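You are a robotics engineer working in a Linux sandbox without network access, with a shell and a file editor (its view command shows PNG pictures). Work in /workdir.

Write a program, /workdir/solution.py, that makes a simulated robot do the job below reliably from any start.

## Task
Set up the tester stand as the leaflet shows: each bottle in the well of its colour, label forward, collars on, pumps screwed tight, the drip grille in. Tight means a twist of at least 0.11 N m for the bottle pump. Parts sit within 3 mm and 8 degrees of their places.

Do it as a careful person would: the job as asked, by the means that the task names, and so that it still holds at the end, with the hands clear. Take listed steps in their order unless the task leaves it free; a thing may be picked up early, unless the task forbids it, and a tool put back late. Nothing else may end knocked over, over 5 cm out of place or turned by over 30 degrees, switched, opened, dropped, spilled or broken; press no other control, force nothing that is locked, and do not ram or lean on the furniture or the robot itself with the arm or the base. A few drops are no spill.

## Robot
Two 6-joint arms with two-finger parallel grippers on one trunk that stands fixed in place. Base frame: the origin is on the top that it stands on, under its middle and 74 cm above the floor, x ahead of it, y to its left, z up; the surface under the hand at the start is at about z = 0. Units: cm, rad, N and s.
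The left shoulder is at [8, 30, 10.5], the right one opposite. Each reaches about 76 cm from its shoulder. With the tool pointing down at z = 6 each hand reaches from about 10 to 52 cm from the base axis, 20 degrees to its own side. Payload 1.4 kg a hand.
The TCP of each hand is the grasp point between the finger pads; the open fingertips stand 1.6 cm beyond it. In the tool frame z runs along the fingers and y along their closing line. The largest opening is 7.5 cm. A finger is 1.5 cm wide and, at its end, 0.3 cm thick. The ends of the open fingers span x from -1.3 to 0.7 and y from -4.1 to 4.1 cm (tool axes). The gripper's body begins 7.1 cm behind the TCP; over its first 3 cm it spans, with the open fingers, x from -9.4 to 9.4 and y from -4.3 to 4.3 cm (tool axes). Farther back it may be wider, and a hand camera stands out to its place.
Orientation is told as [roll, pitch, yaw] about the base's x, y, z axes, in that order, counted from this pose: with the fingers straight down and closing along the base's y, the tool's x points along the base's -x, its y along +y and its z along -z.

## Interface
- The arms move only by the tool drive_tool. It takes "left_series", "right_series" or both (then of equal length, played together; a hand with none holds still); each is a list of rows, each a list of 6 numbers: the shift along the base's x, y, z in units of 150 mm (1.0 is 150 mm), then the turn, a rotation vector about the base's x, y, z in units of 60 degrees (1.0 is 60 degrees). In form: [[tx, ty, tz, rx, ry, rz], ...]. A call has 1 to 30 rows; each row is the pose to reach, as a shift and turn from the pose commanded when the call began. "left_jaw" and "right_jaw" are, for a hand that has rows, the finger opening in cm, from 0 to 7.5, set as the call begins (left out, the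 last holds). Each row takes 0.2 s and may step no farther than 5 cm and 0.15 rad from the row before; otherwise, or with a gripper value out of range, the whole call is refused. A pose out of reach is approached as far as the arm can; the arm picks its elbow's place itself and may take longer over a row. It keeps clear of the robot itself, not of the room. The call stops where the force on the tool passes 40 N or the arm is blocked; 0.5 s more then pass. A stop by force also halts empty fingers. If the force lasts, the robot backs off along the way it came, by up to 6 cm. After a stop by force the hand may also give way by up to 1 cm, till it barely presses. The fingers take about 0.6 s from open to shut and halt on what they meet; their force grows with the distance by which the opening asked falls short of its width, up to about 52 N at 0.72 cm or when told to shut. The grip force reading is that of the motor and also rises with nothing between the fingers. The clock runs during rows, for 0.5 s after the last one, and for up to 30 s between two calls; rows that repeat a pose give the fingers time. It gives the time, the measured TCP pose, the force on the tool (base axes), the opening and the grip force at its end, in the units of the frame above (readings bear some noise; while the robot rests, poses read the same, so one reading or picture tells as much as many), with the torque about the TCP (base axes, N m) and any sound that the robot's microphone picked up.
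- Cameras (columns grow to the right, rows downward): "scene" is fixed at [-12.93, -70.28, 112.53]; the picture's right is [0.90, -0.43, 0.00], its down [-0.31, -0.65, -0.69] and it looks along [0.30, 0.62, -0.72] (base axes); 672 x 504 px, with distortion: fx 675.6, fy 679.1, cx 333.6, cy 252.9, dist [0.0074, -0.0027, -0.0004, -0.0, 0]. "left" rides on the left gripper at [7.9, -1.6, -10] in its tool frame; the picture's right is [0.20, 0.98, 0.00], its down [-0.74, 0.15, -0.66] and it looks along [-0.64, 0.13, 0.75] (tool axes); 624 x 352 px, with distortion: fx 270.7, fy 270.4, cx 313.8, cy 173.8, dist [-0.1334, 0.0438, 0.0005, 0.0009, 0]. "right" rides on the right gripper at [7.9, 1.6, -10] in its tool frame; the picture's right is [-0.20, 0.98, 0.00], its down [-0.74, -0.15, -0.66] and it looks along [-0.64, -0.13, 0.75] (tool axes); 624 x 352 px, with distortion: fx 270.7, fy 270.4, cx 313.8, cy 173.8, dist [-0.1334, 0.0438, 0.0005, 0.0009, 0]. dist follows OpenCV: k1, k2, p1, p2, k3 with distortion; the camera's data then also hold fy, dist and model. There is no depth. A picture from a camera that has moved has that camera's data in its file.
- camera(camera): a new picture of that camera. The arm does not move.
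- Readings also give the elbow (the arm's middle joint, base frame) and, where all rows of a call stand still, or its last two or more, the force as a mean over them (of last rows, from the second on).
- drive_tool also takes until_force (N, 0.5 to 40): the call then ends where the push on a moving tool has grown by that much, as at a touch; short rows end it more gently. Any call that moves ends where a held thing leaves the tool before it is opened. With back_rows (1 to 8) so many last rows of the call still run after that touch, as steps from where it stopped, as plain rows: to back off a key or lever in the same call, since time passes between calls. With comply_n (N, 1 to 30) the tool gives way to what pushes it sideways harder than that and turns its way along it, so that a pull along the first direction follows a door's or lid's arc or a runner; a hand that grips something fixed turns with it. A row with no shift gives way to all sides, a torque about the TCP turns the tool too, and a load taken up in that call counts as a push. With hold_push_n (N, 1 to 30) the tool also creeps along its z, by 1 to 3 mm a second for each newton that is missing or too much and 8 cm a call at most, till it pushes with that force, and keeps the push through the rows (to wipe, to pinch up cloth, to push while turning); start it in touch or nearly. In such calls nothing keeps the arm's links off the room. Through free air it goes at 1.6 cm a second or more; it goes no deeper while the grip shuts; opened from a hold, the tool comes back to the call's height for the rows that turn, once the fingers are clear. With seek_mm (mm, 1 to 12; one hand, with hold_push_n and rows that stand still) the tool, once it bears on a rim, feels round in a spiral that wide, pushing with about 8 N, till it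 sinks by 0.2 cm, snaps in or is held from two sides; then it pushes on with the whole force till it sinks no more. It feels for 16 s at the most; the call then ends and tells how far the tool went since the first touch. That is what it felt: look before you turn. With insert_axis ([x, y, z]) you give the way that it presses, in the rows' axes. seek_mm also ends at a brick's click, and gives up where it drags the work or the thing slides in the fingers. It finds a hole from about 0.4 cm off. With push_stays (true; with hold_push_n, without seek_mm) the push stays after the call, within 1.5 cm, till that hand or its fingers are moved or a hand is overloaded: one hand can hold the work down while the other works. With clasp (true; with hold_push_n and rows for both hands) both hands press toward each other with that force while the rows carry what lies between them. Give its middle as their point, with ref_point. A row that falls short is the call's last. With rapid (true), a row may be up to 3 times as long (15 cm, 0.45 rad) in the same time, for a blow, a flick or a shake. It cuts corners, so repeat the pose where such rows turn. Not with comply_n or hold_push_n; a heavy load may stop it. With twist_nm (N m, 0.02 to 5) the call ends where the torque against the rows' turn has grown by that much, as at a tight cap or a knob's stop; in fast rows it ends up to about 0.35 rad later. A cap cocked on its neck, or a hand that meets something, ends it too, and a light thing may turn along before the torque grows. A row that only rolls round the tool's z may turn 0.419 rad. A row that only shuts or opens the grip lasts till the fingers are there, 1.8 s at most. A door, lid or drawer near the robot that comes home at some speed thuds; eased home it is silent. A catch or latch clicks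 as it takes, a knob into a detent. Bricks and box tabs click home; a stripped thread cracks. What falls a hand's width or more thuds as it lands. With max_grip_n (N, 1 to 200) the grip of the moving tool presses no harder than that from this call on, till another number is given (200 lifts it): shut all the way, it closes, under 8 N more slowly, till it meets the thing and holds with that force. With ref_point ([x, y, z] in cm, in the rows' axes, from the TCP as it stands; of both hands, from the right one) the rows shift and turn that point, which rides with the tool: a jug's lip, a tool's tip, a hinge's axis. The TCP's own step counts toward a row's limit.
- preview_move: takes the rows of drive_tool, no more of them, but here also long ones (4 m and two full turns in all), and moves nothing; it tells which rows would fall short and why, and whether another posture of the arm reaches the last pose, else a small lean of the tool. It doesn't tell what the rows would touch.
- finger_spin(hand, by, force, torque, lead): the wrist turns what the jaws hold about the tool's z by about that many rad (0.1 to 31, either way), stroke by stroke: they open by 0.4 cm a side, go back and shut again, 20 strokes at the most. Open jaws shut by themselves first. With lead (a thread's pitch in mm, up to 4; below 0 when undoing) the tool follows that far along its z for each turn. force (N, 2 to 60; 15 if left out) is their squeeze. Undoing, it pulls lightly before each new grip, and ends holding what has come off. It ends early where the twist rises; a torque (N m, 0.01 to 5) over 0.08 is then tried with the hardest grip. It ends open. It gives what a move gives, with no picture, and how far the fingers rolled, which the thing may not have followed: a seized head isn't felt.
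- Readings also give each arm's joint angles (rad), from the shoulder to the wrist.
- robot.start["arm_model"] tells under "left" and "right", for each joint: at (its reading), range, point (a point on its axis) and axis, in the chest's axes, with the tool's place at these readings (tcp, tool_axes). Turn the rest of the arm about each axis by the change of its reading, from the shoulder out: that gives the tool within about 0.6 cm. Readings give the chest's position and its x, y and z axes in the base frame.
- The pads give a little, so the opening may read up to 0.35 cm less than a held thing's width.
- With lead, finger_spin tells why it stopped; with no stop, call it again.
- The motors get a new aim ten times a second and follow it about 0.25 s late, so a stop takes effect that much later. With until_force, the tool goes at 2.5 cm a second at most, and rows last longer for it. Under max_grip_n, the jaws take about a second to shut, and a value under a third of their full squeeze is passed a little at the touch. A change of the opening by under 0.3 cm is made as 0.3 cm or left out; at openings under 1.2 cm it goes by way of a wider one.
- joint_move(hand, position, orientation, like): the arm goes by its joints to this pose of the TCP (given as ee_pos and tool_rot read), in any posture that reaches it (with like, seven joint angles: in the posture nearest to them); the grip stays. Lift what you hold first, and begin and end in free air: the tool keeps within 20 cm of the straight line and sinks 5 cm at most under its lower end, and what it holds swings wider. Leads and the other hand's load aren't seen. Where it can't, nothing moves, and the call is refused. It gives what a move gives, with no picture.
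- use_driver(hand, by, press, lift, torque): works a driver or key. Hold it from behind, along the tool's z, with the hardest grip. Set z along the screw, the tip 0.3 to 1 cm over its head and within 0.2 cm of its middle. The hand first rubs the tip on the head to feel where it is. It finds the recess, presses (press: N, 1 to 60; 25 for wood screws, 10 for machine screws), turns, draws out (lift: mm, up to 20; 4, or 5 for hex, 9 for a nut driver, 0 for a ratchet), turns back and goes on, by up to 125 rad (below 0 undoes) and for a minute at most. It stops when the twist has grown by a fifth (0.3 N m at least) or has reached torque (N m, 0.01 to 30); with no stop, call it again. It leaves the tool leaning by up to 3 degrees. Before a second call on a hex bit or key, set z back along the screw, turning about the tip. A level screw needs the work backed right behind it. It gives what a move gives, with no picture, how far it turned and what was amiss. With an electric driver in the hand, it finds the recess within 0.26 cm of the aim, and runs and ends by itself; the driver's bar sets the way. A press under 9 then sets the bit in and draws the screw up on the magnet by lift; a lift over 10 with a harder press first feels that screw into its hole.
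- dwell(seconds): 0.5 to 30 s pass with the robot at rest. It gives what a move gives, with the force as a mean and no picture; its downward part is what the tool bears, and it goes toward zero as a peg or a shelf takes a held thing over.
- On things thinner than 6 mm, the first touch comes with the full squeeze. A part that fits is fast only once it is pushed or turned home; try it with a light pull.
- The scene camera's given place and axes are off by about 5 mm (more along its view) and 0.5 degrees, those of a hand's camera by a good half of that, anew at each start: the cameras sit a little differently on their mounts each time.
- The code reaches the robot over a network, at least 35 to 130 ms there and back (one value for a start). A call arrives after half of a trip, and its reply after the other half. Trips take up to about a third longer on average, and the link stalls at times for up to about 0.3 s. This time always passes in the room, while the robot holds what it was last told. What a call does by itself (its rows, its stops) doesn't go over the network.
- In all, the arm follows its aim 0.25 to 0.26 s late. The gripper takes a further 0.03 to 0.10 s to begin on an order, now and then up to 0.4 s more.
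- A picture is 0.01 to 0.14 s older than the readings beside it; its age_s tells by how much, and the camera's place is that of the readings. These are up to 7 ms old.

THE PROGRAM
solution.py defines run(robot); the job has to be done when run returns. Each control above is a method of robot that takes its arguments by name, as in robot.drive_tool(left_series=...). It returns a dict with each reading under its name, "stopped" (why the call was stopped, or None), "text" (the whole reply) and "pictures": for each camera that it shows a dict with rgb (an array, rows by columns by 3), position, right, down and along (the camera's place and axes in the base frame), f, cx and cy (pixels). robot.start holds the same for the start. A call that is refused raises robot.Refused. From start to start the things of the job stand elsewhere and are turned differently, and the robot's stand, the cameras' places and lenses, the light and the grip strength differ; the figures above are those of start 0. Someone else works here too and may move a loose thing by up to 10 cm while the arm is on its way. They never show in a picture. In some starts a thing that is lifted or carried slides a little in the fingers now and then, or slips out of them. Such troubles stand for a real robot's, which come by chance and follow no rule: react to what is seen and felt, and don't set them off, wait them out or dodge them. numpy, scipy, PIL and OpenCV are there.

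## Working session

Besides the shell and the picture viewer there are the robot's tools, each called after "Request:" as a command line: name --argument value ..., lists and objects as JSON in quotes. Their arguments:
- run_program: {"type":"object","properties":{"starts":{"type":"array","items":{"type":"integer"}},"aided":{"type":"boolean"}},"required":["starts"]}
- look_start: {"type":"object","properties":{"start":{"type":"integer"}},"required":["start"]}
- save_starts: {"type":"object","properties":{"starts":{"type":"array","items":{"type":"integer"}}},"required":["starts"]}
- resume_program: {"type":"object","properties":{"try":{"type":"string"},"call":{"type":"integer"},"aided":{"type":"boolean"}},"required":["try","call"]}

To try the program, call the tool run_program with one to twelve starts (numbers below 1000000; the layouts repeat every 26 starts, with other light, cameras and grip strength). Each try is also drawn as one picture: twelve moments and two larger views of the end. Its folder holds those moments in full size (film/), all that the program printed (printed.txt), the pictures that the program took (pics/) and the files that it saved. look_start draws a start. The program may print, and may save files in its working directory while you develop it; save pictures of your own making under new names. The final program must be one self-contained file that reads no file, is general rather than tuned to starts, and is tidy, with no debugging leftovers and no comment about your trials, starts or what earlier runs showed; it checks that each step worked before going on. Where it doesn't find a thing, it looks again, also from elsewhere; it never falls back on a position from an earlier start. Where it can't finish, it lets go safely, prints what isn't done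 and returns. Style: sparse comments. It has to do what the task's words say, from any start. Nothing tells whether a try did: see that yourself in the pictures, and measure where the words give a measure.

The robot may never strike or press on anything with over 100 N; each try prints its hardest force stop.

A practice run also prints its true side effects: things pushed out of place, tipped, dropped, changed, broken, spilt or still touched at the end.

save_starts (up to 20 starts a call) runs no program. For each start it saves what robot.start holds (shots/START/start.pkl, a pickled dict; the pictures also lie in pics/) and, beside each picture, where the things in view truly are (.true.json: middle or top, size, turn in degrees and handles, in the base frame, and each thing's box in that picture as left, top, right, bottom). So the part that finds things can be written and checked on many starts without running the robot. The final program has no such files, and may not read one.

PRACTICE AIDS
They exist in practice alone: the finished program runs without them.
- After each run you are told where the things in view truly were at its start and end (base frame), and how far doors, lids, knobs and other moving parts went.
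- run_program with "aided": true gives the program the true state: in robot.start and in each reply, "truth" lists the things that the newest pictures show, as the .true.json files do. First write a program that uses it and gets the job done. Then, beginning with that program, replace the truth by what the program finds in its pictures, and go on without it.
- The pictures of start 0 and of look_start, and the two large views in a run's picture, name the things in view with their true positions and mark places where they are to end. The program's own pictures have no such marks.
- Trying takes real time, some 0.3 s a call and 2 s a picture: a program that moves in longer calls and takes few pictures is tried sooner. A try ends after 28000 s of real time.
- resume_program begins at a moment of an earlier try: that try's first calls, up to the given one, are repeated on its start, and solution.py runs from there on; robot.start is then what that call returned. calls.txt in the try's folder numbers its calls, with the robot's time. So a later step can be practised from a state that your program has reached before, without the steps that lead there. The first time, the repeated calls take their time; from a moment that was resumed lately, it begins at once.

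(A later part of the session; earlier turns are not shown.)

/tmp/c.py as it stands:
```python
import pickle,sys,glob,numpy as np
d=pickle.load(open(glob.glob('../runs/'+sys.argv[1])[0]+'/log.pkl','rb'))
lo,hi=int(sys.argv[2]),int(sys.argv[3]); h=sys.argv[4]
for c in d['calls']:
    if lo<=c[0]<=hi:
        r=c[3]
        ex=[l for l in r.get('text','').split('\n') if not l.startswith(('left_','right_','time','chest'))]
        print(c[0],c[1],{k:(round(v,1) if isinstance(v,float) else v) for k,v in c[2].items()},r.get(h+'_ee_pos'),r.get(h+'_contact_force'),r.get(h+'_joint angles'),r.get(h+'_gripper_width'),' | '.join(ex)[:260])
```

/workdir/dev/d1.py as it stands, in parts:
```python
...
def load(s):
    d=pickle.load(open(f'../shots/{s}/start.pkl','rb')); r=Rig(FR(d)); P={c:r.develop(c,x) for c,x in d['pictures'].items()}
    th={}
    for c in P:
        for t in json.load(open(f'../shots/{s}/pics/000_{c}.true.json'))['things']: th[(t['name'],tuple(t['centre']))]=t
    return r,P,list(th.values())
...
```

```bash
cd /workdir/dev; cat /workdir/runs/041_start25/out.txt | cut -c1-220; cat dv.py; cat e7.py
```

```text
#43 work 106.8 []
#43 PICK grille left cost 5.6 lean -0 open 6.0 FINAL [11. 55.  0.] t 107
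#51   held w 3.56 q 0.90 (-0.06 -0.02 0.13|-0.1 -0.0 0.4)
#51 PUT grille left cost 1.3 lean 0 open 6.0 FINAL t 116
#60   hover (-0.07 -0.03 -0.02|-0.3 -0.1 0.2) S err (-0.01 0.07 -0.03|-0.0 0.2 -0.2)
#61   sink -0.3 True (-0.19 -0.01 0.22|0.5 0.5 0.3) [-0.5, -1.2, 5.7]
#64   SEAT grille True (0.03 -0.06 0.04|-0.6 0.1 0.2)
#64 PICK blue bottle left cost 6.4 lean 18 open 4.7 FINAL [38. 55. -0.] t 132
#72   load True q 0.63 (-0.40 -0.03 -0.21|-0.2 5.4 -0.0)
#72   held w 3.57 q 0.63 (-0.45 -0.00 -0.15|0.2 5.2 -0.1)
#72 PUT blue bottle left cost 0.8 lean 13 open 6.0 FINAL t 144
#78   hover (-0.16 0.05 -0.05|0.2 0.7 0.1) S err (0.04 -0.03 0.03|-0.2 0.3 0.0)
#80   sink 0.2 False (0.08 -0.08 1.72|0.7 -0.2 0.0) [0.8, 0.7, 13.6]
#88   hover (0.01 0.09 -0.04|0.6 0.9 -0.0) S err (-0.01 -0.04 0.01|-0.1 0.1 0.1)
#90   sink 0.2 False (0.18 -0.02 1.71|0.6 -0.3 -0.2) [0.2, 0.9, 14.2]
#93   load True q 0.60 (0.12 -0.12 -0.07|-0.5 -4.8 -0.2)
#108   hover (-0.06 0.01 -0.04|-0.1 0.2 0.3) S err (0.05 -0.06 -0.01|-0.0 0.5 0.1)
#110   sink 0.2 False (0.17 -0.15 1.79|0.4 -0.3 -0.7) [-0.5, 0.5, 14.7]
#131   hover (0.10 -0.00 -0.09|-0.1 -0.2 0.0) S err (-0.02 -0.03 0.03|-0.1 0.2 -0.0)
#133   sink 0.2 True (-0.10 0.03 0.29|0.1 0.2 0.1) [-0.8, -0.3, -0.4]
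#134   sink -0.3 True (0.02 0.06 -0.20|0.1 0.2 -0.2) [-1.3, 0.2, -0.4]
#137   SEAT blue bottle True (0.11 0.02 -0.14|-0.5 -0.7 1.3)
#137 PICK pink bottle left cost 7.6 lean 27 open 6.0 spot [-32. -13.] [48. 18.  0.] t 210
#145   held w 3.58 q 0.72 (0.05 -0.03 -0.04|-0.0 1.1 -0.0)
#145 PUT pink bottle left cost 3.8 lean 26 open 6.0 spot [-33. -13.] t 222
#150   sink -0.7 True (0.15 -0.18 0.24|-0.1 -0.0 0.3) [0.5, -1.5, 10.3]
#154 PICK pink bottle left cost 3.6 lean 27 open 7.0 FINAL [20. 55.  0.] t 236
#162   held w 4.56 q 0.72 (0.04 -0.03 0.10|0.1 -0.1 -0.0)
#162 PUT pink bottle left cost 0.3 lean 27 open 7.0 FINAL t 248
#170   hover (-0.07 0.10 0.16|0.1 -0.1 0.7) S err (-0.03 0.09 0.10|-0.6 -0.3 0.1)
#172   sink 0.2 True (-0.08 0.17 0.29|0.3 0.1 0.2) [-0.4, 0.2, -0.6]
#173   sink -0.3 True (0.01 0.13 -0.10|0.3 -0.1 0.1) [0.1, 0.8, 2.4]
#176   SEAT pink bottle True (0.08 0.03 -0.08|-0.6 -0.1 -0.8)
#176 PICK green bottle left cost 7.9 lean 27 open 7.0 spot [-36. -23.] [37. 63.  0.] t 267
#185   held w 4.56 q 0.75 (-0.04 -0.04 -0.02|-0.1 -0.1 0.1)
#185 PUT green bottle left cost 4.5 lean 27 open 7.0 spot [-27.  -3.] t 280
#190   sink -0.7 True (0.30 -0.05 -0.08|-0.3 -0.2 0.1) [-0.9, 0.7, 7.9]
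#194 PICK green bottle left cost 4.3 lean 18 open 6.0 FINAL [31. 50. -0.] t 292
#202   held w 3.58 q 0.80 (-0.01 -0.05 0.13|0.1 -1.0 -0.1)
#202 PUT green bottle left cost 0.6 lean 19 open 6.0 FINAL t 303
#206   hover (0.08 0.06 0.23|0.3 -0.4 -0.2) S err (0.05 0.01 -0.04|0.1 0.5 -0.2)
#208   sink 0.2 True (-0.04 0.02 0.15|-0.1 -0.2 -0.5) [0.4, 0.5, 0.2]
#209   sink -0.3 True (0.08 -0.04 -0.07|-0.1 0.1 -0.2) [1.1, -1.0, 3.0]
#212   SEAT green bottle True (0.20 0.13 -0.21|-0.1 0.7 -0.6)
#212 PICK orange bottle left cost 8.1 lean 36 open 6.0 spot [-28. -10.] [55. 51. -0.] t 317
#220   held w 3.58 q 0.87 (0.06 -0.06 0.08|0.2 -0.1 -0.3)
#220 PUT orange bottle left cost 4.0 lean 36 open 6.0 spot [-37. -21.] t 329
#226   sink -0.7 True (-0.48 0.14 0.35|0.3 1.2 0.4) [0.4, -2.5, 10.2]
#230 PICK orange bottle left cost 3.7 lean 27 open 7.0 FINAL [12. 60.  0.] t 346
#238   held w 4.56 q 0.80 (-0.12 -0.05 0.12|-0.0 -0.2 -0.2)
#238 PUT orange bottle left cost 0.3 lean 27 open 7.0 FINAL t 356
#242   hover (0.02 -0.10 0.02|-0.3 -0.2 0.1) S err (-0.00 0.10 -0.04|0.0 -0.2 0.0)
#244   sink 0.2 True (0.03 0.07 0.31|0.2 -0.1 0.0) [1.1, 0.5, -0.2]
#245   sink -0.3 True (-0.03 0.07 -0.05|0.5 0.0 0.1) [-1.1, 0.0, 3.6]
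#248   SEAT orange bottle True (0.15 -0.08 -0.05|-1.2 -0.5 -1.8)
#248 PICK collar left cost 4.7 lean 20 open 5.9 FINAL [21. 16. -0.] t 370
#256   held w 3.37 q 0.82 (-0.05 -0.02 -0.08|-0.1 0.5 0.1)
#256 PUT collar left cost 0.5 lean 20 open 5.8 FINAL t 382
#262   hover (-0.06 0.04 -0.09|0.5 -0.1 -0.0) S err (0.09 -0.04 -0.10|0.4 -0.2 0.1)
#263   sink 1.6 True (-0.04 0.09 1.47|0.1 0.1 -0.2) [3.0, 0.1, 0.4]
#264   sink 0.2 True (0.03 0.10 0.12|0.0 -0.2 0.2) [0.4, 0.2, 0.6]
#267   SEAT collar True (0.02 0.27 0.12|2.6 -0.1 -1.0)
#267 PICK collar left cost 4.7 lean 20 open 5.9 FINAL [19. -6. -0.] t 394
#275   held w 3.46 q 0.92 (0.06 -0.02 0.07|0.2 0.6 0.4)
#275 PUT collar left cost 0.5 lean 19 open 5.9 FINAL t 406
#286   hover (-0.03 -0.11 0.01|-0.0 -0.2 0.0) S err (-0.06 -0.11 0.09|0.1 -0.1 0.1)
#287   sink 1.6 True (-0.07 -0.17 1.63|-0.4 0.2 -0.2) [1.6, -2.3, 0.4]
#288   sink 0.2 True (0.05 -0.06 0.40|0.0 -0.3 0.2) [1.9, -1.2, 1.2]
#291   SEAT collar True (0.11 -0.16 -0.11|-2.3 -0.5 1.7)
#291 PICK collar left cost 4.8 lean 10 open 5.9 FINAL [21. 26.  0.] t 421
#299   held w 3.42 q 0.89 (-0.00 -0.02 0.13|-0.0 0.6 -0.2)
#299 PUT collar left cost 0.8 lean 9 open 5.8 FINAL t 432
#315   hover (-0.10 -0.07 -0.06|-0.5 0.5 -0.0) S err (0.05 0.07 -0.04|0.5 -0.2 -0.1)
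#316   sink 1.6 True (0.09 0.07 1.49|0.0 -0.0 0.0) [2.6, 0.1, -0.1]
#317   sink 0.2 True (0.10 0.08 0.32|0.1 -0.2 0.0) [2.5, 0.0, 1.0]
#320   SEAT collar True (-0.05 0.03 0.08|-0.9 1.8 -0.1)
#320 PICK collar left cost 4.9 lean 20 open 5.9 FINAL [48. 36. -0.] t 451
#329   held w 3.39 q 0.93 (0.13 -0.01 -0.08|0.1 0.8 0.1)
#329 PUT collar left cost 0.5 lean 19 open 5.8 FINAL t 462
#336   hover (-0.09 0.08 -0.01|-0.0 -0.0 0.0) S err (-0.04 0.06 -0.01|-0.1 -0.1 -0.0)
#337   sink 1.6 True (-0.02 0.11 1.69|0.1 -0.0 -0.0) [2.1, -0.7, 0.6]
#338   sink 0.2 True (0.03 0.08 0.42|0.1 -0.1 0.0) [2.0, -0.3, 1.0]
#341   SEAT collar True (-0.09 -0.20 0.14|-3.1 1.2 -0.1)
#341 PICK pump right cost 10.6 lean -78 open 5.4 spot [ 38. -19.] [ 28. -22.   1.] t 475
#344   doubt pump [ 28. -22.   1.]
the pump is not seen where it was
#344 TROUBLE the pump is not seen where it was 
#344 PICK pump right cost 14.2 lean -78 open 5.4 spot [35. 14.] [ 26. -21.   2.] t 488
#352   held w 3.00 q 0.72 (-0.13 0.01 0.02|-1.3 -0.7 -0.3)
#352 PUT pump right cost 10.3 lean -79 open 5.4 spot [40. 15.] t 504
#357   sink -0.7 True (-0.16 -0.31 0.04|0.1 -0.0 0.0) [-1.1, 0.0, 2.9]
#361 PICK pump right cost 7.8 lean 82 open 5.4 FINAL [ 49. -17.   2.] t 521
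#371   held w 2.97 q 0.72 (-0.17 0.05 0.01|0.1 0.9 -0.7)
#371 PUT pump right cost 8.3 lean 81 open 5.4 spot [ 37. -19.] t 542
#376   sink -0.7 True (-0.10 -0.20 -0.07|0.4 -0.2 -0.6) [1.3, -2.9, 11.8]
#380 PICK pump right cost 8.6 lean 73 open 5.4 FINAL [ 15. -14.   2.] t 556
#388   load True q 0.73 (-0.06 0.14 -0.03|1.8 0.7 -5.8)
#388   held w 2.95 q 0.73 (-0.04 -0.04 0.09|-5.8 -1.7 -1.5)
#388 PUT pump right cost 1.9 lean 75 open 5.3 FINAL t 570
#390   load False q 0.73 (0.00 0.00 0.00|0.0 0.0 0.0)
#392   load True q 0.40 (-0.14 0.09 -0.05|2.2 5.0 0.8)
#411   hover (0.19 0.05 0.39|0.2 -0.5 0.0)  err (0.69 0.29 0.26|-0.0 -0.0 0.0)
#414   sink 4.8 False (0.34 -0.06 5.75|-3.0 -2.0 0.9) [2.7, -2.0, 6.4]
#422   hover (0.28 0.12 -0.38|-0.5 -0.3 0.0)  err (0.14 0.59 0.38|-0.0 -0.0 0.0)
#423   sink 4.8 False (0.54 -0.47 7.92|-3.1 -2.0 1.0) [2.5, -0.8, 7.2]
the right arm can't reach so far
#432 TROUBLE the right arm can't reach so far 
#432 PUT pump right cost 2.9 lean 78 open 5.3 FINAL t 616
#434   load True q 0.46 (0.13 -0.03 -0.03|-1.3 -5.1 2.5)
#436   load False q 0.46 (0.00 0.00 0.00|0.0 0.0 0.0)
#440   load False q 0.46 (0.00 0.00 0.00|0.0 0.0 0.0)
#443   load False q 0.46 (0.00 0.00 0.00|0.0 0.0 0.0)
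#443   hover (0.31 0.02 -0.07|0.3 -0.6 0.0)  err (0.16 0.42 0.35|0.0 0.0 -0.0)
#447   sink 4.8 True (-0.02 -0.07 4.95|-0.1 0.2 0.0) [3.6, 0.9, 0.9]
#449   hover (-0.01 -0.08 -0.01|0.0 0.1 -0.0)  err (-0.15 0.17 0.29|0.0 0.0 -0.0)
#450   sink -0.2 True (-0.04 -0.11 0.02|-0.2 0.5 0.1) [0.5, -0.3, 1.7]
#453   SEAT pump True (-0.07 0.09 1.02|-4.8 -2.0 1.1)
#462   turn l -713 0.15 False wound 149 seen 147 TRUE [36.9, 11.3, 9.8] yaw 145.0 tilt 0
#469   turn l -564 0.15 False wound 300 seen -5 TRUE [36.4, 10.0, 9.7] yaw -6.0 tilt 0
#476   turn l -412 0.15 False wound 360 seen -64 TRUE [35.9, 10.4, 9.6] yaw -63.0 tilt 0
#483   turn l -353 0.15 False wound 506 seen 150 TRUE [36.9, 11.3, 9.5] yaw 148.0 tilt 0
#490   turn l -207 0.15 False wound 666 seen -10 TRUE [36.4, 10.0, 9.4] yaw -11.0 tilt 0
#498   turn l -47 0.15 False wound 713 seen -58 TRUE [35.9, 10.3, 9.3] yaw -57.0 tilt 0
#505   turn l -52 0.25 True wound 732 seen -76 TRUE [35.8, 10.5, 9.3] yaw -76.0 tilt 0
#511   turn l -52 0.25 True wound 734 seen -78 TRUE [35.8, 10.5, 9.3] yaw -78.0 tilt 0
no pump can be taken
#512 TROUBLE no pump can be taken 
#512 PICK pump left cost 19.3 lean -16 open 2.0 spot [-32. -21.] [39. -0.  1.] t 758
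the left arm was stopped in row 12 (left hand): the force on the tool passed its limit at 40 N (the readings are from after the stop); the commanded pose is now the measured one
#513 TROUBLE the left arm was stopped in row 12 (left hand): the force on the tool passed its limit at 40 N (the readings a 
#514 PICK pump left cost 21.4 lean -54 open 2.1 spot [-31. -21.] [39. -0.  1.] t 788
#516   doubt pump [39. -0.  1.]
the pump is not seen where it was
#516 TROUBLE the pump is not seen where it was 
#518   doubt pump [22. 13.  2.]
#522 PICK pump left cost 16.4 lean 60 open 2.1 spot [-23. -13.] [25.  6.  2.] t 820
#530   held w 0.36 q 0.83 (-0.02 -0.05 0.04|-0.1 0.4 -0.4)
#530 PUT pump left cost 4.3 lean 61 open 2.8 spot [-38. -16.] t 842
#536   sink -0.7 True (-0.05 -0.27 -0.02|0.1 -0.2 -0.7) [0.1, -1.7, 5.1]
#540 PICK pump left cost 6.0 lean 73 open 5.4 FINAL [17. 61.  2.] t 860
#548   held w 3.01 q 0.72 (0.01 -0.02 -0.02|1.5 -0.0 -0.6)
#548 PUT pump left cost 0.3 lean 73 open 5.4 FINAL t 874
#552   hover (0.08 -0.08 0.37|-0.1 0.0 -0.0)  err (-0.25 -0.04 -0.20|-0.0 0.0 0.0)
#555   sink 4.8 True (-0.02 0.09 4.80|-0.0 -0.1 0.2) [0.0, 0.1, 1.1]
#557   hover (-0.05 0.08 -0.08|-0.2 0.4 0.0)  err (-0.08 -0.14 -0.23|-0.0 0.0 -0.0)
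#558   sink -0.2 True (-0.00 0.04 0.02|-0.1 -0.1 -0.0) [-2.9, 0.2, 3.6]
#561   SEAT pump True (0.08 -0.10 0.13|-3.8 -3.3 9.4)
#572   turn l -713 0.15 False wound 174 seen -16 TRUE [36.3, 18.2, 9.8] yaw -17.0 tilt 0
#579   turn l -539 0.15 False wound 352 seen 166 TRUE [36.7, 19.6, 9.6] yaw 165.0 tilt 0
#588   turn l -361 0.15 False wound 540 seen -23 TRUE [36.2, 18.3, 9.5] yaw -24.0 tilt 0
#595   turn l -172 0.15 False wound 711 seen 167 TRUE [36.7, 19.6, 9.3] yaw 167.0 tilt 0
#603   turn l -52 0.25 True wound 719 seen 159 TRUE [36.7, 19.6, 9.3] yaw 161.0 tilt 0
#609   turn l -52 0.25 True wound 721 seen 156 TRUE [36.8, 19.6, 9.3] yaw 160.0 tilt 0
#610 PICK pump left cost 25.1 lean 78 open 4.1 spot [ 20. -16.] [49. -0.  1.] t 994
the left arm can't reach so far
#616 TROUBLE the left arm can't reach so far 
#616 PUT pump left cost 6.1 lean 78 open 5.4 spot [-26. -14.] t 1008
#622   sink -0.7 True (0.20 -0.08 -0.12|-0.5 0.0 -0.3) [-0.9, -1.5, 10.4]
#626   doubt pump [20. 49.  2.]
#626   doubt pump [20. 49.  2.]
#626 PICK pump left cost 5.7 lean 73 open 5.4 FINAL [21. 50.  2.] t 1024
#634   held w 3.00 q 0.79 (0.00 -0.04 0.03|-0.1 0.4 -0.1)
#634 PUT pump left cost 0.3 lean 73 open 5.4 FINAL t 1036
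#638   hover (0.04 0.04 0.31|1.2 -0.5 0.0)  err (0.00 0.00 -0.00|-0.0 0.0 0.0)
#641   sink 4.8 True (-0.04 -0.07 4.55|-0.4 -0.4 0.3) [-0.3, -0.4, 0.5]
#645   hover (-0.09 -0.01 0.09|0.3 0.2 0.0)  err (-0.08 0.07 -0.34|0.0 0.0 0.0)
#647   sink -0.2 True (-0.02 -0.04 0.06|0.2 0.1 -0.3) [-3.1, 1.1, 4.0]
#650   SEAT pump True (-0.00 0.08 0.09|2.0 -0.3 -1.2)
#659   turn l -713 0.15 False wound 191 seen 167 TRUE [36.7, 36.0, 9.8] yaw 165.0 tilt 0
#667   turn l -521 0.15 False wound 381 seen -22 TRUE [36.2, 34.6, 9.6] yaw -23.0 tilt 0
#676   turn l -332 0.15 False wound 568 seen 151 TRUE [36.9, 35.9, 9.5] yaw 149.0 tilt 0
#683   turn l -145 0.15 False wound 714 seen 4 TRUE [36.6, 34.6, 9.3] yaw 4.0 tilt 0
#691   turn l -52 0.25 True wound 735 seen -16 TRUE [36.3, 34.6, 9.3] yaw -16.0 tilt 0
#701   turn l -52 0.25 True wound 735 seen -16 TRUE [36.3, 34.6, 9.3] yaw -17.0 tilt 0
no pump can be taken
#702 TROUBLE no pump can be taken 
#702 PICK pump left cost 16.5 lean 59 open 4.3 spot [-34. -15.] [26. 15.  2.] t 1159
#711   load False q 0.80 (0.00 0.00 0.00|0.0 0.0 0.0)
#711   held w 2.94 q 0.80 (-0.02 -0.13 -0.01|-8.1 -0.1 -22.0)
#711 PUT pump left cost 3.9 lean 70 open 5.3 spot [-29. -16.] t 1186
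#714   load False q 0.80 (0.00 0.00 0.00|0.0 0.0 0.0)
#717   sink -0.7 True (-0.22 0.10 -0.10|0.4 0.1 -0.0) [-0.1, -1.7, 11.3]
#721   doubt pump [17. 51.  3.]
#721   doubt pump [17. 51.  3.]
#721 PICK pump left cost 5.6 lean 73 open 5.4 FINAL [20. 53.  2.] t 1207
#729   held w 3.00 q 0.72 (-0.04 -0.05 0.09|0.9 0.3 -0.0)
#729 PUT pump left cost 0.3 lean 73 open 5.4 FINAL t 1216
#733   hover (0.09 0.00 0.41|-0.6 0.4 -0.0)  err (0.00 -0.00 -0.00|-0.0 0.0 -0.0)
#736   sink 4.8 True (0.01 -0.08 4.85|-0.2 0.0 -0.1) [0.5, 0.9, 1.6]
#740   hover (-0.00 -0.00 -0.07|0.3 -0.3 0.0)  err (-0.06 0.02 -0.19|-0.0 0.0 -0.0)
#741   sink -0.2 True (0.00 -0.02 0.08|-0.2 0.2 -0.2) [-2.5, -0.9, 3.7]
#744   SEAT pump True (-0.06 0.01 0.07|-1.5 -0.3 -0.4)
#754   turn l -713 0.15 False wound 185 seen -5 TRUE [36.5, 26.3, 9.8] yaw -6.0 tilt 0
#763   turn l -528 0.15 False wound 375 seen 164 TRUE [36.7, 27.8, 9.6] yaw 166.0 tilt 0
#772   turn l -337 0.15 False wound 562 seen -22 TRUE [36.2, 26.4, 9.5] yaw -22.0 tilt 0
#782   turn l -151 0.15 False wound 711 seen -171 TRUE [36.4, 27.8, 9.3] yaw -171.0 tilt 0
#789   turn l -52 0.25 True wound 726 seen 173 TRUE [36.6, 27.8, 9.3] yaw 174.0 tilt 0
#795   turn l -52 0.25 True wound 728 seen 172 TRUE [36.6, 27.8, 9.3] yaw 172.0 tilt 0
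#798   SEAT grille True (0.04 -0.02 -0.02|1.2 -0.0 0.1)
#798 work 1343.2 []
The tester stand is set up.
import pickle as _pk, time as _time, traceback as _tb
np.set_printoptions(precision=3,suppress=True,linewidth=170)
LOG=[]; RIG=[]
def rel(T,G):
    d=step_between(G,T); return '(%.2f %.2f %.2f|%.1f %.1f %.1f)'%(*d[:3],*(d[3:]/DEG))
def snap(r): return [(type(t).__name__,t.colour,t.pose.copy(),t.sure,t.seated,float(t.merit)) for t in [r.stand]+r.fixtures+r.things if t]
class Proxy:
    def __init__(s,robot): s._r=robot; s.start=robot.start; s.Refused=robot.Refused; s.n=0; s.t=0; s.calls=[]; s.truth=None
    def __getattr__(s,k):
        f=getattr(s._r,k)
        def g(**kw):
            if LOG and 'things' not in LOG[-1] and RIG: LOG[-1]['things']=snap(RIG[0])
            o=f(**kw); s.n+=1; s.t=o.get('time',s.t); s.truth=o.get('truth',getattr(s,'truth',None))
            s.calls.append((s.n,k,{a:b for a,b in kw.items() if 'series' not in a},{a:b for a,b in o.items() if a not in('pictures','truth','arm_model')},{h:a.aim.copy() for h,a in RIG[0].arms.items()} if RIG else None))
            return o
        return g
_look=Rig.look
def _lk(self,camera,*a):
    if not RIG: RIG.append(self)
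    n=len(self.calibration.sightings); p=_look(self,camera,*a)
    LOG.append(dict(n=self.robot.n,cam=camera,pose=p.pose.copy(),tool=p.tool,q=p.q,width=p.width,hidden=np.packbits(p.hidden>.5),stand=len(self.calibration.sightings)>n,x=self.calibration.x.copy(),truth=self.robot.truth,grip={h:a.grip.copy() for h,a in self.arms.items() if a.load}))
    return p
Rig.look=_lk
def say(*a): print('#%d'%RIG[0].robot.n if RIG else '#',*a)
def dump():
    if LOG and RIG: LOG[-1].setdefault('things',snap(RIG[0]))
    _pk.dump(dict(pics=LOG,calls=RIG[0].robot.calls if RIG else []),open('log.pkl','wb'))
def save_state(r,name):
    def plain(o): return {k:v for k,v in o.__dict__.items() if k not in('calibration','robot','skin','load','reply','tried')}
    _pk.dump(dict(n=r.robot.n,cal=plain(r.calibration),arms={h:plain(a) for h,a in r.arms.items()},things=[(type(t).__name__,plain(t)) for t in [r.stand]+r.fixtures+r.things],
      blanks={h:{k:v for k,v in b.__dict__.items() if k in('hidden','pose','focal','centre','dist')} for h,b in r.blanks.items()},cells=r.cells,scanned=r.scanned,bare=r.bare),open(name,'wb'))
def load_state(r,path):
    d=_pk.load(open(path,'rb')); r.calibration.__dict__.update(d['cal']); r.robot.n=d['n']; r.cells,r.scanned=d['cells'],d['scanned']; RIG.append(r); r.bare=d.get("bare",0.)
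    for h,a in r.arms.items(): a.__dict__.update(d['arms'][h])
    for h,b in d['blanks'].items(): r.blanks[h]=Picture.__new__(Picture); r.blanks[h].__dict__.update(b)
    L=[]
    for k,v in d['things']: t=globals()[k](v['pose']); t.__dict__.update(v); L.append(t)
    r.stand,r.fixtures,r.things=L[0],L[1:4],L[4:]
def extra(a): return [l for l in a.reply['text'].split('\n') if not l.startswith(('left','right','time','chest'))]
def wrapm(cls,name,pre=None,post=None):
    f=getattr(cls,name)
    def g(self,*a,**k):
        c=pre(self,*a,**k) if pre else None
        o=f(self,*a,**k)
        if post: post(self,o,c,*a,**k)
        return o
    setattr(cls,name,g)
def desc(m): return '%s %s cost %.1f lean %.0f open %.1f %s'%(m.thing,m.arm.hand,m.cost,math.asin(np.clip(-m.grip[2,0],-1,1))/DEG,m.opening,'FINAL' if m.final else 'spot %s'%m.target[:2,3].round())
wrapm(Hands,'pick',lambda s,m:say('PICK',desc(m),m.thing.pose[:3,3].round(),'t %.0f'%s.robot.t),lambda s,o,c,m:say('  held w %.2f q %.2f'%(m.arm.width,m.arm.sharp),rel(inv(m.arm.grip),m.grip)))
wrapm(Hands,'put',lambda s,m,b:say('PUT',desc(m),'t %.0f'%s.robot.t))
wrapm(Rig,'see_load',lambda s,a,p:a.grip,lambda s,o,g,a,p:(not o or norm(step_between(g,a.grip)*(1,1,1,9,9,9))>.45) and say('  load',o,'q %.2f'%a.sharp,rel(a.grip,g)))
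wrapm(Hands,'hover',None,lambda s,o,c,a,t,b,h,w:say('  hover',rel(a.tool@a.grip,shifted(o,h*EZ)),'S' if LOG[-1]['stand'] else '','err',rel(a.tool,forward(a.base,a.q))))
wrapm(Hands,'sink',None,lambda s,o,c,a,seat,h:say('  sink %.1f'%h,o,rel(a.tool@a.grip,seat),a.reply[a.hand+'_contact_force']))
wrapm(Job,'in_seat',None,lambda s,o,c,t,p:say('  SEAT',t,o[0],rel(o[1],t.pose)))
wrapm(Job,'work',lambda s:(say('work',s.robot.t,[(k.__name__,c) for k,c in s.missing()]),s.__dict__.get('saved') or save_state(s,'s0.pkl'),setattr(s,'saved',1)))
wrapm(Lookout,'doubt',lambda s,t:say('  doubt',t,t.pose[:3,3].round()))
wrapm(Job,'recover',lambda s,e:say('TROUBLE',str(e)[:110],'' if isinstance(e,Trouble) else 'CRASH '+_tb.format_exc()[-700:]))
def steps(r,n,until=lambda:False):
    bad=0
    for _ in range(n):
        if until() or not r.undone() or bad>5: break
        try: r.step()
        except Trouble as e: r.recover(e); bad+=1
def tp(r,p):
    T=[t for t in (r.robot.truth or []) if 'pump' in t['name']]
    if not T: return ''
    t=min(T,key=lambda t:norm(np.array(t['centre'])-p.centre)); return 'TRUE %s yaw %s tilt %s'%(t['centre'],t['yaw'],t['tilt'])
wrapm(Fitter,'turn_pump',None,lambda s,o,c,a,p,b,t,k:say('  turn',a.hand[0],'%.0f'%(t/DEG),k.twist,o,'wound %.0f'%(p.wound/DEG),'seen %.0f'%(wrap(yaw_of(p.pose)+PI/2)/DEG),tp(s,p)))
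wrapm(Hands,'rake',lambda s,t:say('RAKE',t,t.centre.round(1),'t %.0f'%s.robot.t))
import sys as _sys, io as _io
_run=run
def run(robot):
    out=_sys.stdout; _sys.stdout=buf=_io.StringIO(); t0=_time.time(); c0=_time.process_time(); p=Proxy(robot)
    try: _run(p)
    except Exception: print('CRASH',_tb.format_exc()[-900:])
    _sys.stdout=out; s=buf.getvalue(); open('out.txt','w').write(s)
    print(s.strip().split('\n')[-1][:200],'troubles',s.count('TROUBLE'),'crash',s.count('CRASH'),'t %d wall %d cpu %d'%(p.t,_time.time()-t0,_time.process_time()-c0))
    dump()
```

```bash
cd /workdir/dev; sed -n 40,66p pa.py; cat p6.py; ls /workdir/runs/041_start25; cat v.py
```

```text
    def room_round(self, arm, pump, bottle, q):
        return self.room(arm, pump, bottle, alone=True).clearance(q, gripper_balls(arm.hand, WIDE))

    def stroke_for(self, arm, pump, bottle, turn):
        """The most of that turn that one stroke can give, the fingers clear of the spout: turn, first yaw, lean."""
        middle = outward(arm, pump)
        leans, yaws = grid(LEANS, middle - np.sign(turn) * np.arange(-28, 29) * YAW_STEP).T
        tools = over_head(pump, yaws, leans)
        q, margin = arm.solve(np.array([tools, shifted(tools, 0.6 * EZ)]))
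        free = margin.min(0) > 0.04
        free[free] = self.room_round(arm, pump, bottle, q[0, free]) > 0.25
        free = free.reshape(len(LEANS), -1)
        runs = np.zeros(free.shape)
        for k in range(1, runs.shape[1]):
            runs[:, k] = (runs[:, k - 1] + YAW_STEP) * free[:, k] * free[:, k - 1]
        gaps = pump.spout_gaps(inv(pump.pose) @ tools, 2.7)
        lengths = np.minimum(runs.ravel(), min(abs(turn), 3.3)) * (gaps > 0.25)
        k = np.argmax((lengths > 0) + lengths - 0.5 * leans + 0.3 * np.minimum(gaps, 0.6)
                      - 0.02 * np.abs(yaws - middle + 0.5 * np.sign(turn) * lengths))
        return np.sign(turn) * lengths[k], yaws[k], leans[k]

    def straddle(self, arm, pump, bottle, yaw, lean):
        """Brings the open fingers round the pump's head, at that yaw and lean."""
        if norm(point(arm.tool, PADS) - point(pump.pose, 3 * EZ)) < 1.5:
            now = np.array([heading(arm, pump), angle_between(arm.tool[:3, 2], -EZ)])
            shares = np.linspace(0, 1, 3 + int(norm((yaw, lean) - now) / 0.13))[1:]


# ---------------------------------------------------------------- the robot in its room

def posture_pool(hand, count=2500):
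    """Postures spread over the space above the table, with the tool between straight down and level."""
    random = np.random.default_rng(1)
    swing, out, z, turn = (random.uniform(*ends, 12 * count) for ends in ((-2.4, 2.4), (12, 62), (14, 36), (-2.1, 2.1)))
    swing *= np.where(np.arange(len(swing)) % 2, 1.0, 0.6)
    lean = np.c_[random.normal(0, 0.35, len(z)), -random.uniform(-0.45, 1.15, len(z)), 0 * z]
    tools = hinge(2, swing, BASES[hand] * (1, 1, 0)) @ pose(np.c_[out, 0 * z, z], rot(lean) @ leaning(turn, 0 * z))
    q, margin = inverse(BASES[hand], tools)
    return q[margin > 0.14][:count]


def has_flats(thing, grip):
    """Whether the pads lie on flat sides of the thing, not on a round part."""
    return isinstance(thing, Grille) or (isinstance(thing, Bottle) and point(inv(grip), PADS)[2] < Bottle.SHOULDER)


def squeezed(thing, grip):
    """The thing's pose in the tool's frame once the pads have centred the part between them and squared it up."""
    part = min(thing.SOLIDS, key=lambda solid: distance_to(solid, point(inv(grip), PADS))).frame
    axes = (grip @ part)[:3, :3]
    closing = axes[1] * (1, 1, isinstance(thing, Grille))
    closing = closing * (np.abs(closing) == np.abs(closing).max()) if has_flats(thing, grip) else closing
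    grip = turned(grip, np.cross(axes @ unit(closing), EY), PADS)
    return shifted(grip, -(grip @ part)[1, 3] * EY)


def slipped(tool, grip, swings, slides, asides=(0,)):
    """The grip after the thing has swung between the pads, and slid down and across them."""
    down = -tool[2, :3] * (1, 0, 1)
    return [shifted(turned(grip, swing * EY, PADS), slide * down + aside * np.cross(down, EY))
            for swing, slide, aside in grid(swings, slides, asides)]


def in_grip(thing, tool, grip, slide):
    """How a held thing may lie otherwise than thought: it slides along the pads, swings between them, spins."""
    place = tool @ grip
    arm = place[:3, 3] - point(tool, PADS)
    skew = 0.008 + 0.08 * slide * isinstance(thing, Pump)
    sizes = np.array([slide, 0.05, slide, skew, 0.25 * slide, skew])
    spin = 0 if has_flats(thing, grip) or isinstance(thing, Collar) else 0.03 + 0.2 * slide
    ways = [np.r_[axis, 0, 0, 0] for axis in tool[:3, :3].T] + [np.r_[np.cross(axis, arm), axis] for axis in tool[:3, :3].T]
    ways = np.c_[np.array(ways).T * sizes, np.r_[0, 0, 0, spin * place[:3, 2]]]
    return ways @ ways.T


class Rig:
    """The arms and cameras, and what is known of the things round them."""

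    def __init__(self, robot):
        self.robot, self.calibration = robot, Calibration()
        self.arms = {hand: Arm(robot, hand, self.calibration) for hand in HANDS}
        self.pools = {hand: posture_pool(hand) for hand in HANDS}
        self.stand, self.fixtures, self.things = None, [], []
        for camera, data in robot.start["pictures"].items():
            mount = Picture(data).given
            self.calibration.given[camera] = inv(self.arms[camera].shown) @ mount if camera in HANDS else mount

    def other(self, arm):
        return self.arms["right" if arm.hand == "left" else "left"]

    def standing(self, *without):
        held = [arm.load for arm in self.arms.values()]
        return [t for t in [self.stand] + self.fixtures + self.things if t and t not in held and t not in without]

    def seated(self, kind):
        return [thing for thing in self.things if isinstance(thing, kind) and thing.seated]

    def loose(self, *without):
        return [thing for thing in self.standing(self.stand, *self.fixtures, *without) if not thing.seated]

    def gaps(self, thing, places, others):
        """How far the thing would be from the others at each place."""
        points = carry(places, thing.skin)
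        return Room(None, others, []).gaps(np.concatenate([points, 0 * points[..., :1]], -1))

    def room(self, arm, *without, alone=False):
        other = self.other(arm)
        balls = [MAST, *FEET, np.array([(*other.base[:2], z, 7.5) for z in (3, 11)])]
        if not alone:
            balls.append(arm_balls(other.base, other.q, other.balls()[::2] + (0, 0, 0, 1.2)))
        all_bottles_known = sum(isinstance(thing, Bottle) and thing.merit > 1 for thing in self.things) == len(COLOURS)
        return Room(arm, self.standing(*without), balls, 0.0 if all_bottles_known or alone else 10.3)

    def covers(self, *without):
        held = [s for arm in self.arms.values() if arm.load and arm.load not in without
                for s in arm.load.solids(arm.tool @ arm.grip)]
        return Covers([s for thing in self.standing(*without) if thing.sure for s in thing.solids()] + held)

    def develop(self, camera, data):
        picture, arm = Picture(data, camera), self.arms.get(camera)
        if arm:
            reading, _ = inverse(BASES[camera], picture.given @ inv(self.calibration.given[camera]))
            arm.reading = reading if np.abs(reading - arm.reading).max() < 0.02 else arm.reading
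            picture.q, picture.width, picture.pose = arm.reading, arm.width, self.calibration.mount(camera)
            for cloud in finger_clouds(arm.width):
                picture.hide(cloud, 3)
            picture.hidden[296:] = picture.hidden[282:, 170:450] = 1
        picture.pose = self.calibration.camera(camera, picture.q)
        picture.hide_balls(MAST, 1)
        for each in self.arms.values():
            picture.hide(corners(block(5, 5, 0, 11, 5, flat(*each.base[:2]))), 1)
            balls = arm_balls(each.base, each.q, gripper_balls(each.hand, each.width)[-24:])
            picture.hide_balls(balls[:8] if each is arm else balls, 2)
            if each is not arm:
                for cloud in finger_clouds(each.width):
                    picture.hide(carry(each.tool, cloud), 4)
        return picture

    def offset_of(self, bottle, picture, spread):
        """How far off its place a seated bottle's neck seems in the picture, going by the other seated parts too."""
        parts = [(part, self.covers(part)) for part in self.standing()
                 if part.seated and isinstance(part, (Bottle, Collar))
                 and picture.shows(picture.project(carry(part.pose, part.skin))).any()]
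        neck = bottle.pose @ pose(10.5 * EZ)

        def draw(edges):
            for part, covers in parts:
                edges.include(part.draw, inv(neck) @ part.pose, 1.0 if part is bottle else 0.4,
                              lambda eye, points: ~covers.block(point(neck, eye), carry(neck, points)))

        best = None
        for start in shifted(neck, np.outer([0, 1, -1], 1.2 * spread * EZ)):
            fit = Fit(draw, start, [picture], np.repeat([spread, 0.005], 3), (9, 5, 3, 2, 2), neck)
            best = fit if best is None or fit.support > 1.05 * best.support else best
            if best.quality > 0.7:
                break
        return (best.pose - neck)[:3, 3] * (best.quality > 0.35 and best.support > 12)

    def look(self, camera, bottle=None):
        """A new picture; where it shows the stand, or that seated bottle, it tells where camera and hand truly are."""
        picture, arm = self.develop(camera, self.robot.camera(camera=camera)["pictures"][camera]), self.arms.get(camera)
        placed = self.stand and self.calibration.see_stand(picture, self.stand.draw, self.covers(self.stand))
        if placed:
            shift, self.stand.pose = self.calibration.stand() @ inv(self.stand.pose), self.calibration.stand()
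            for thing in self.standing(self.stand):
                thing.pose = shift @ thing.pose
        if arm:
            reckoned = picture.pose[:3, 3]
            picture.pose = picture.pose if placed else arm.error @ picture.pose
            if bottle:
                drift = picture.pose[:3, 3] - self.offset_of(bottle, picture, 0.15 if placed else 0.35) - reckoned
                picture.pose = pose(reckoned + unit(drift) * min(norm(drift), 0.8), picture.pose[:3, :3])
            picture.tool = picture.pose @ inv(self.calibration.mount(camera))
            arm.error = picture.tool @ inv(forward(arm.base, arm.q))
        return picture

    def see_load(self, arm, picture):
        """Finds how the held thing lies in the hand, where it may have slid or swung; tells whether it was seen there."""
        thing, tool, covers = arm.load, picture.tool, self.covers(arm.load)
        thing.pose = tool @ arm.grip

        def fit(grip, slide, reaches):
            return Fit(thing.draw, tool @ grip, [picture], in_grip(thing, tool, grip, slide),
                       np.minimum(reaches, thing.FINEST), covers=covers)

        def worth(fit):
            """A pump that is tilted toward the camera looks much like one that is tilted away."""
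            return fit.support - 50 * isinstance(thing, Pump) * angle_between(fit.pose[:3, 2], (tool @ arm.seized)[:3, 2])

        def search(starts):
            return max((fit(start, 0.35, (12, 7, 4, 3, 2)) for start in starts), key=worth)

        best, starts, tall = fit(arm.seized, 0.07, (4, 3, 2, 2)), [arm.seized], isinstance(thing, Bottle)
        if best.quality < 0.85 * arm.sharp:
            swing = min(0.45, 3 / norm(thing.skin).max())
            starts = slipped(tool, arm.seized, np.linspace(-swing, swing, 5), [0, 0.7, 1.5][:2 + tall])
            if isinstance(thing, Grille):
                starts = [squeezed(thing, inv(tool) @ align_grille(picture, tool @ start)) for start in starts[::2]]
        other = search(starts)
        if max(best.quality, other.quality) < 0.5 and best.share > 0.2 and not isinstance(thing, Grille):
            starts = slipped(tool, arm.seized, np.arange(-4, 5) * 0.2, np.arange(6 if tall else 2) * 0.8, [-1.1, 0, 1.1])
            far = search(starts + ([] if tall else thing.variants(arm.seized)))
            other = far if far.quality > 0.55 and far.support > 22 else other
        moved = worth(other) > 1.1 * best.support + 2 and other.quality > 0.4
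        if moved:
            best, grip = other, inv(tool) @ other.pose
            arm.seized = grip if isinstance(thing, Pump) else squeezed(thing, grip)
        seen = best.quality > 0.3 and best.support > 8
        if seen and moved and isinstance(thing, Grille):
            shift = pose((count_slots(picture, best.pose, covers) or 0) * EX)
            if abs(shift[0, 3]) < 3:
                best.pose, arm.seized = best.pose @ shift, arm.seized @ shift
        if seen:
            arm.grip, arm.sharp = inv(tool) @ best.pose, best.quality if moved else max(best.quality, 0.9 * arm.sharp)
        thing.pose = tool @ arm.grip
        return seen

    def go(self, arm, goal, jaw=None, upright=None):
        """Takes the arm to a posture, clear of everything, with the other arm out of the way."""
        self.park(self.other(arm))
        self.steer(arm, goal, jaw, upright)

    def steer(self, arm, goal, jaw=None, upright=None):
        balls = arm.balls() if jaw is None or abs(jaw - arm.width) < 1 else np.r_[finger_balls(jaw)[::2], arm.balls()]
        way = route(self.room(arm), arm.q, goal, balls, self.pools[arm.hand], 5 if arm.load else 13, upright)
        if way is None:
            raise HemmedIn(arm, "finds no free way")
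        arm.error, arm.parked = np.eye(4), False
        arm.glide(way, jaw=jaw)

    def resting(self, arm, swing):
        outward = hinge(2, swing * np.sign(arm.base[1]), arm.base * (1, 1, 0))
        return arm.solve(outward @ pose((25, 0, 21), leaning([0], [0.3])[0]))[0]

    def park(self, arm):
        if not arm.parked:
            postures = np.array([self.resting(arm, swing) for swing in (0.8, 1.2, 0.4, 1.6)])
            self.steer(arm, postures[self.room(arm).clearance(postures, arm.balls()).round(1).argmax()])
            arm.parked = True
calls.txt
film
film.png
log.pkl
out.txt
pics
printed.txt
s0.pkl
solution.py
from lib import *
import sys
def runlog(run):
    d=glob.glob('/workdir/runs/%s'%run)[0]; L=pickle.load(open(d+'/log.pkl','rb')); cams=[c[0] for c in L['calls'] if c[1]=='camera']
    for l in L['pics']: l['k']=cams.index(l['n']); l['total']=len(cams)
    return d,L
def getpic(d,l):
    F=sorted((f for f in glob.glob(d+'/pics/*_*.png')),key=lambda f:int(f.split('/')[-1].split('_')[0])); f=F[len(F)-l['total']+l['k']:]
    p=Picture(loadpic(f[0][:-4]),l['cam']); p.pose=l['pose']; p.tool=l['tool']; p.q=l['q']; p.width=l['width']; p.hidden=np.unpackbits(l['hidden']).reshape(p.hidden.shape).astype(np.float32); return p
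def things(l):
    L=[]
    for k,c,T,sure,seated,m in l['things']:
        t=globals()[k](T,c); t.sure,t.seated,t.merit=sure,seated,m; L.append(t)
    return L
def show(d,l,k=1.0):
    p=getpic(d,l); im=(255*np.clip(p.rgb*.62,0,1)**.8).astype(np.uint8); im[p.hidden>.5,2]=np.minimum(im[p.hidden>.5,2],230)+25; im=cv2.resize(im,None,fx=k,fy=k,interpolation=cv2.INTER_CUBIC)
    for t in things(l):
        if hasattr(t,'draw') and (p.project(t.centre)>-300).all():
            try: overlay(p,t.draw,t.pose,im,k,(-.5+.5/k,)*2,(255,0,0) if t.sure else (0,255,255))
            except Exception as e: pass
    if p.camera!='scene': im=im[::-1,::-1].copy()
    cv2.putText(im,'%d %s'%(l['n'],'S' if l['stand'] else ''),(3,14),0,.5,(255,255,0)); return im
if __name__=='__main__':
    d,L=runlog(sys.argv[1]); k=float(sys.argv[2]); N=[int(x) for x in sys.argv[3:]]
    save(tile([show(d,min(L['pics'],key=lambda l:abs(l['n']-n)),k) for n in N],max(1,int(2.6/k))))
```

View /workdir/runs/041_start25/film.png

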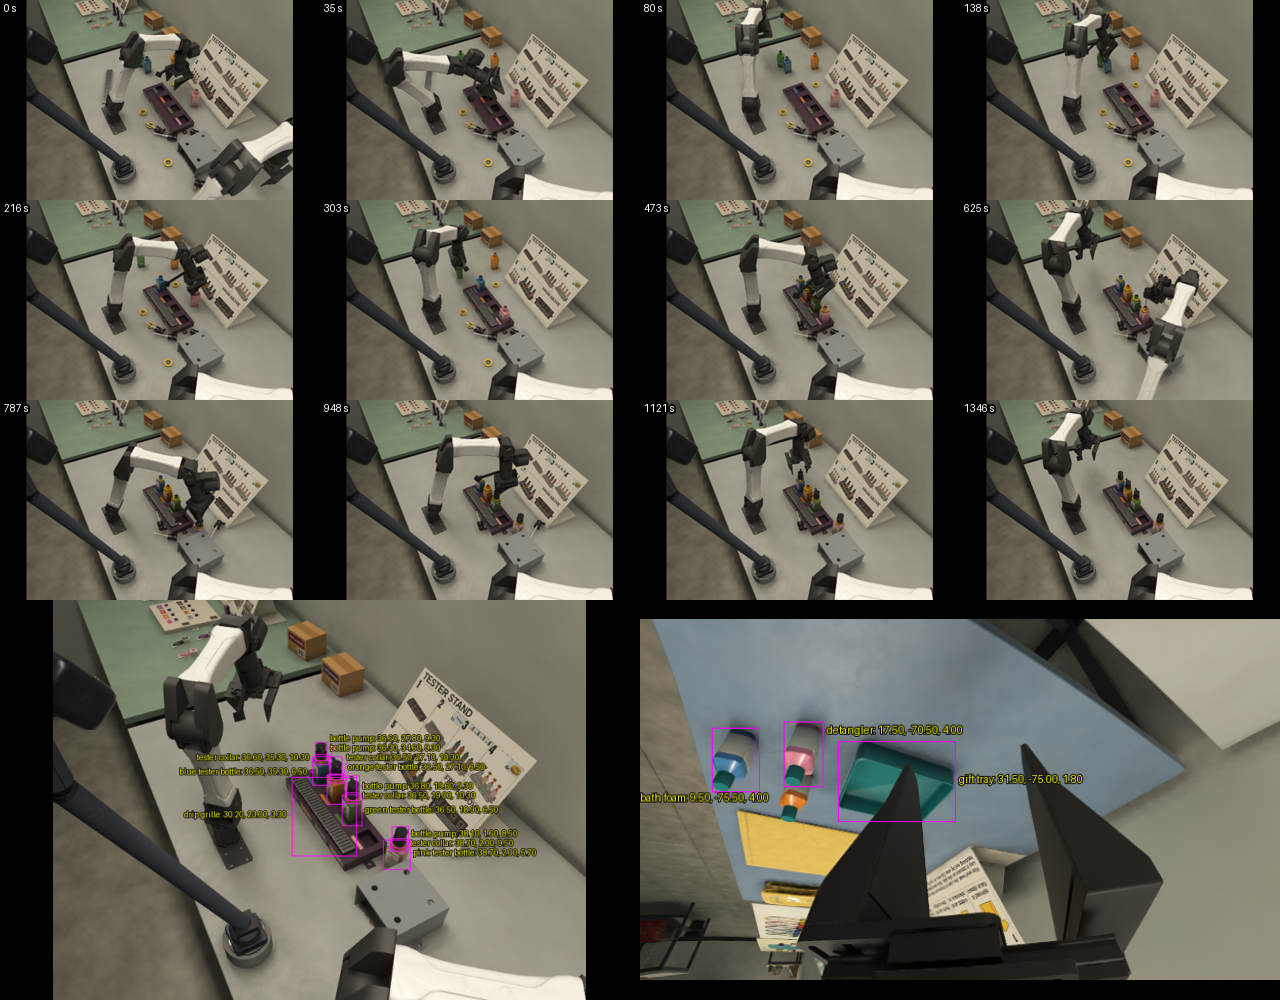

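```bash
cd /workdir/dev; cat > /tmp/t.py <<'E'
import pickle,sys,glob
L=pickle.load(open(glob.glob('/workdir/runs/%s/log.pkl'%sys.argv[1])[0],'rb'))
last=None
for l in L['pics']:
    for t in (l['truth'] or []):
        if sys.argv[2] in t['name'] and 'bottle' in t['name']:
            s=(t['name'],t['centre'],t['yaw'],t['tilt'])
            if s!=last: print(l['n'],l['cam'],s)
            last=s
E
python /tmp/t.py 041_start25 pink | tail -20; python /tmp/c.py 041_start25 510 517 left
```

```text
5 scene ('pink tester bottle', [48.1, 18.1, 5.7], 157.0, 0)
145 left ('pink tester bottle', [47.7, 18.3, 8.9], 157.0, 1)
147 left ('pink tester bottle', [20.2, 54.7, 9.2], -77.0, 3)
154 left ('pink tester bottle', [20.0, 54.8, 5.7], -77.0, 0)
162 left ('pink tester bottle', [19.9, 54.5, 8.8], -77.0, 1)
164 left ('pink tester bottle', [35.8, 10.7, 9.6], -91.0, 2)
166 left ('pink tester bottle', [36.2, 10.8, 9.4], -89.0, 0)
170 left ('pink tester bottle', [36.3, 10.8, 9.6], -89.0, 1)
176 left ('pink tester bottle', [36.5, 10.6, 6.5], -89.0, 0)
390 right ('pink tester bottle', [36.4, 10.8, 6.5], -90.0, 0)
397 right ('pink tester bottle', [36.5, 10.7, 6.5], -90.0, 0)
402 right ('pink tester bottle', [36.3, 10.5, 6.6], -90.0, 2)
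407 right ('pink tester bottle', [36.5, 10.7, 6.5], -91.0, 0)
426 right ('pink tester bottle', [36.6, 10.6, 6.5], -90.0, 0)
431 right ('pink tester bottle', [36.9, 11.1, 6.8], -90.0, 8)
434 right ('pink tester bottle', [36.5, 10.7, 6.5], -90.0, 0)
462 left ('pink tester bottle', [36.5, 10.7, 6.5], -92.0, 0)
516 left ('pink tester bottle', [38.7, 2.0, 5.7], -71.0, 0)
533 left ('pink tester bottle', [38.7, 2.0, 5.7], -72.0, 0)
510 drive_tool {'max_grip_n': 200, 'left_jaw': 7.3} [36.34, 10.88, 14.87] [-0.1, -0.3, 0.3] [0.515, 0.442, 0.0, 1.18, 1.442, 1.562, 0.363] 7.35 left joints allow a turn about the tool's z of: [2.443, -1.745]
511 camera {'camera': 'left'} None None None None taken
512 drive_tool {} [36.12, 10.79, 16.43] [-3.1, 1.1, -2.1] [0.518, 0.464, 0.0, 1.086, 1.525, 1.562, 0.379] 7.35 left joints allow a turn about the tool's z of: [2.443, -1.571]
513 drive_tool {'left_jaw': 2.0} [35.67, 0.54, 15.64] [-1.1, 0.6, 3.4] [0.717, 0.333, 0.0, 1.33, 1.117, 1.625, 0.946] 1.78 left joints allow a turn about the tool's z of: [3.142, -1.047] | stops so far: 1, the hardest at 40 N | stopped in row 12 (left hand): the force on the tool passed its limit at 40 N (the readings are from after the stop); the commanded pose is now the measure
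514 drive_tool {} [34.53, 1.76, 17.68] [-0.2, 0.0, -1.1] [0.726, 0.278, 0.0, 1.318, 1.176, 1.646, 0.894] 2.09 left joints allow a turn about the tool's z of: [3.142, -1.047] | stops so far: 1, the hardest at 40 N
515 drive_tool {'left_jaw': 2.1} [42.07, -2.2, 5.44] [-3.0, -0.1, 0.1] [0.525, 0.869, 0.0, 0.974, 1.093, 0.969, 0.096] 2.09 left joints allow a turn about the tool's z of: [2.094, -1.92] | stops so far: 1, the hardest at 40 N
516 camera {'camera': 'left'} None None None None taken
517 drive_tool {} [23.6, 47.3, 21.92] [0.6, 0.7, 0.7] [-0.792, -0.147, 0.0, 1.571, 1.407, 1.545, -0.014] 2.09 left joints allow a turn about the tool's z of: [2.094, -2.269] | stops so far: 1, the hardest at 40 N
```

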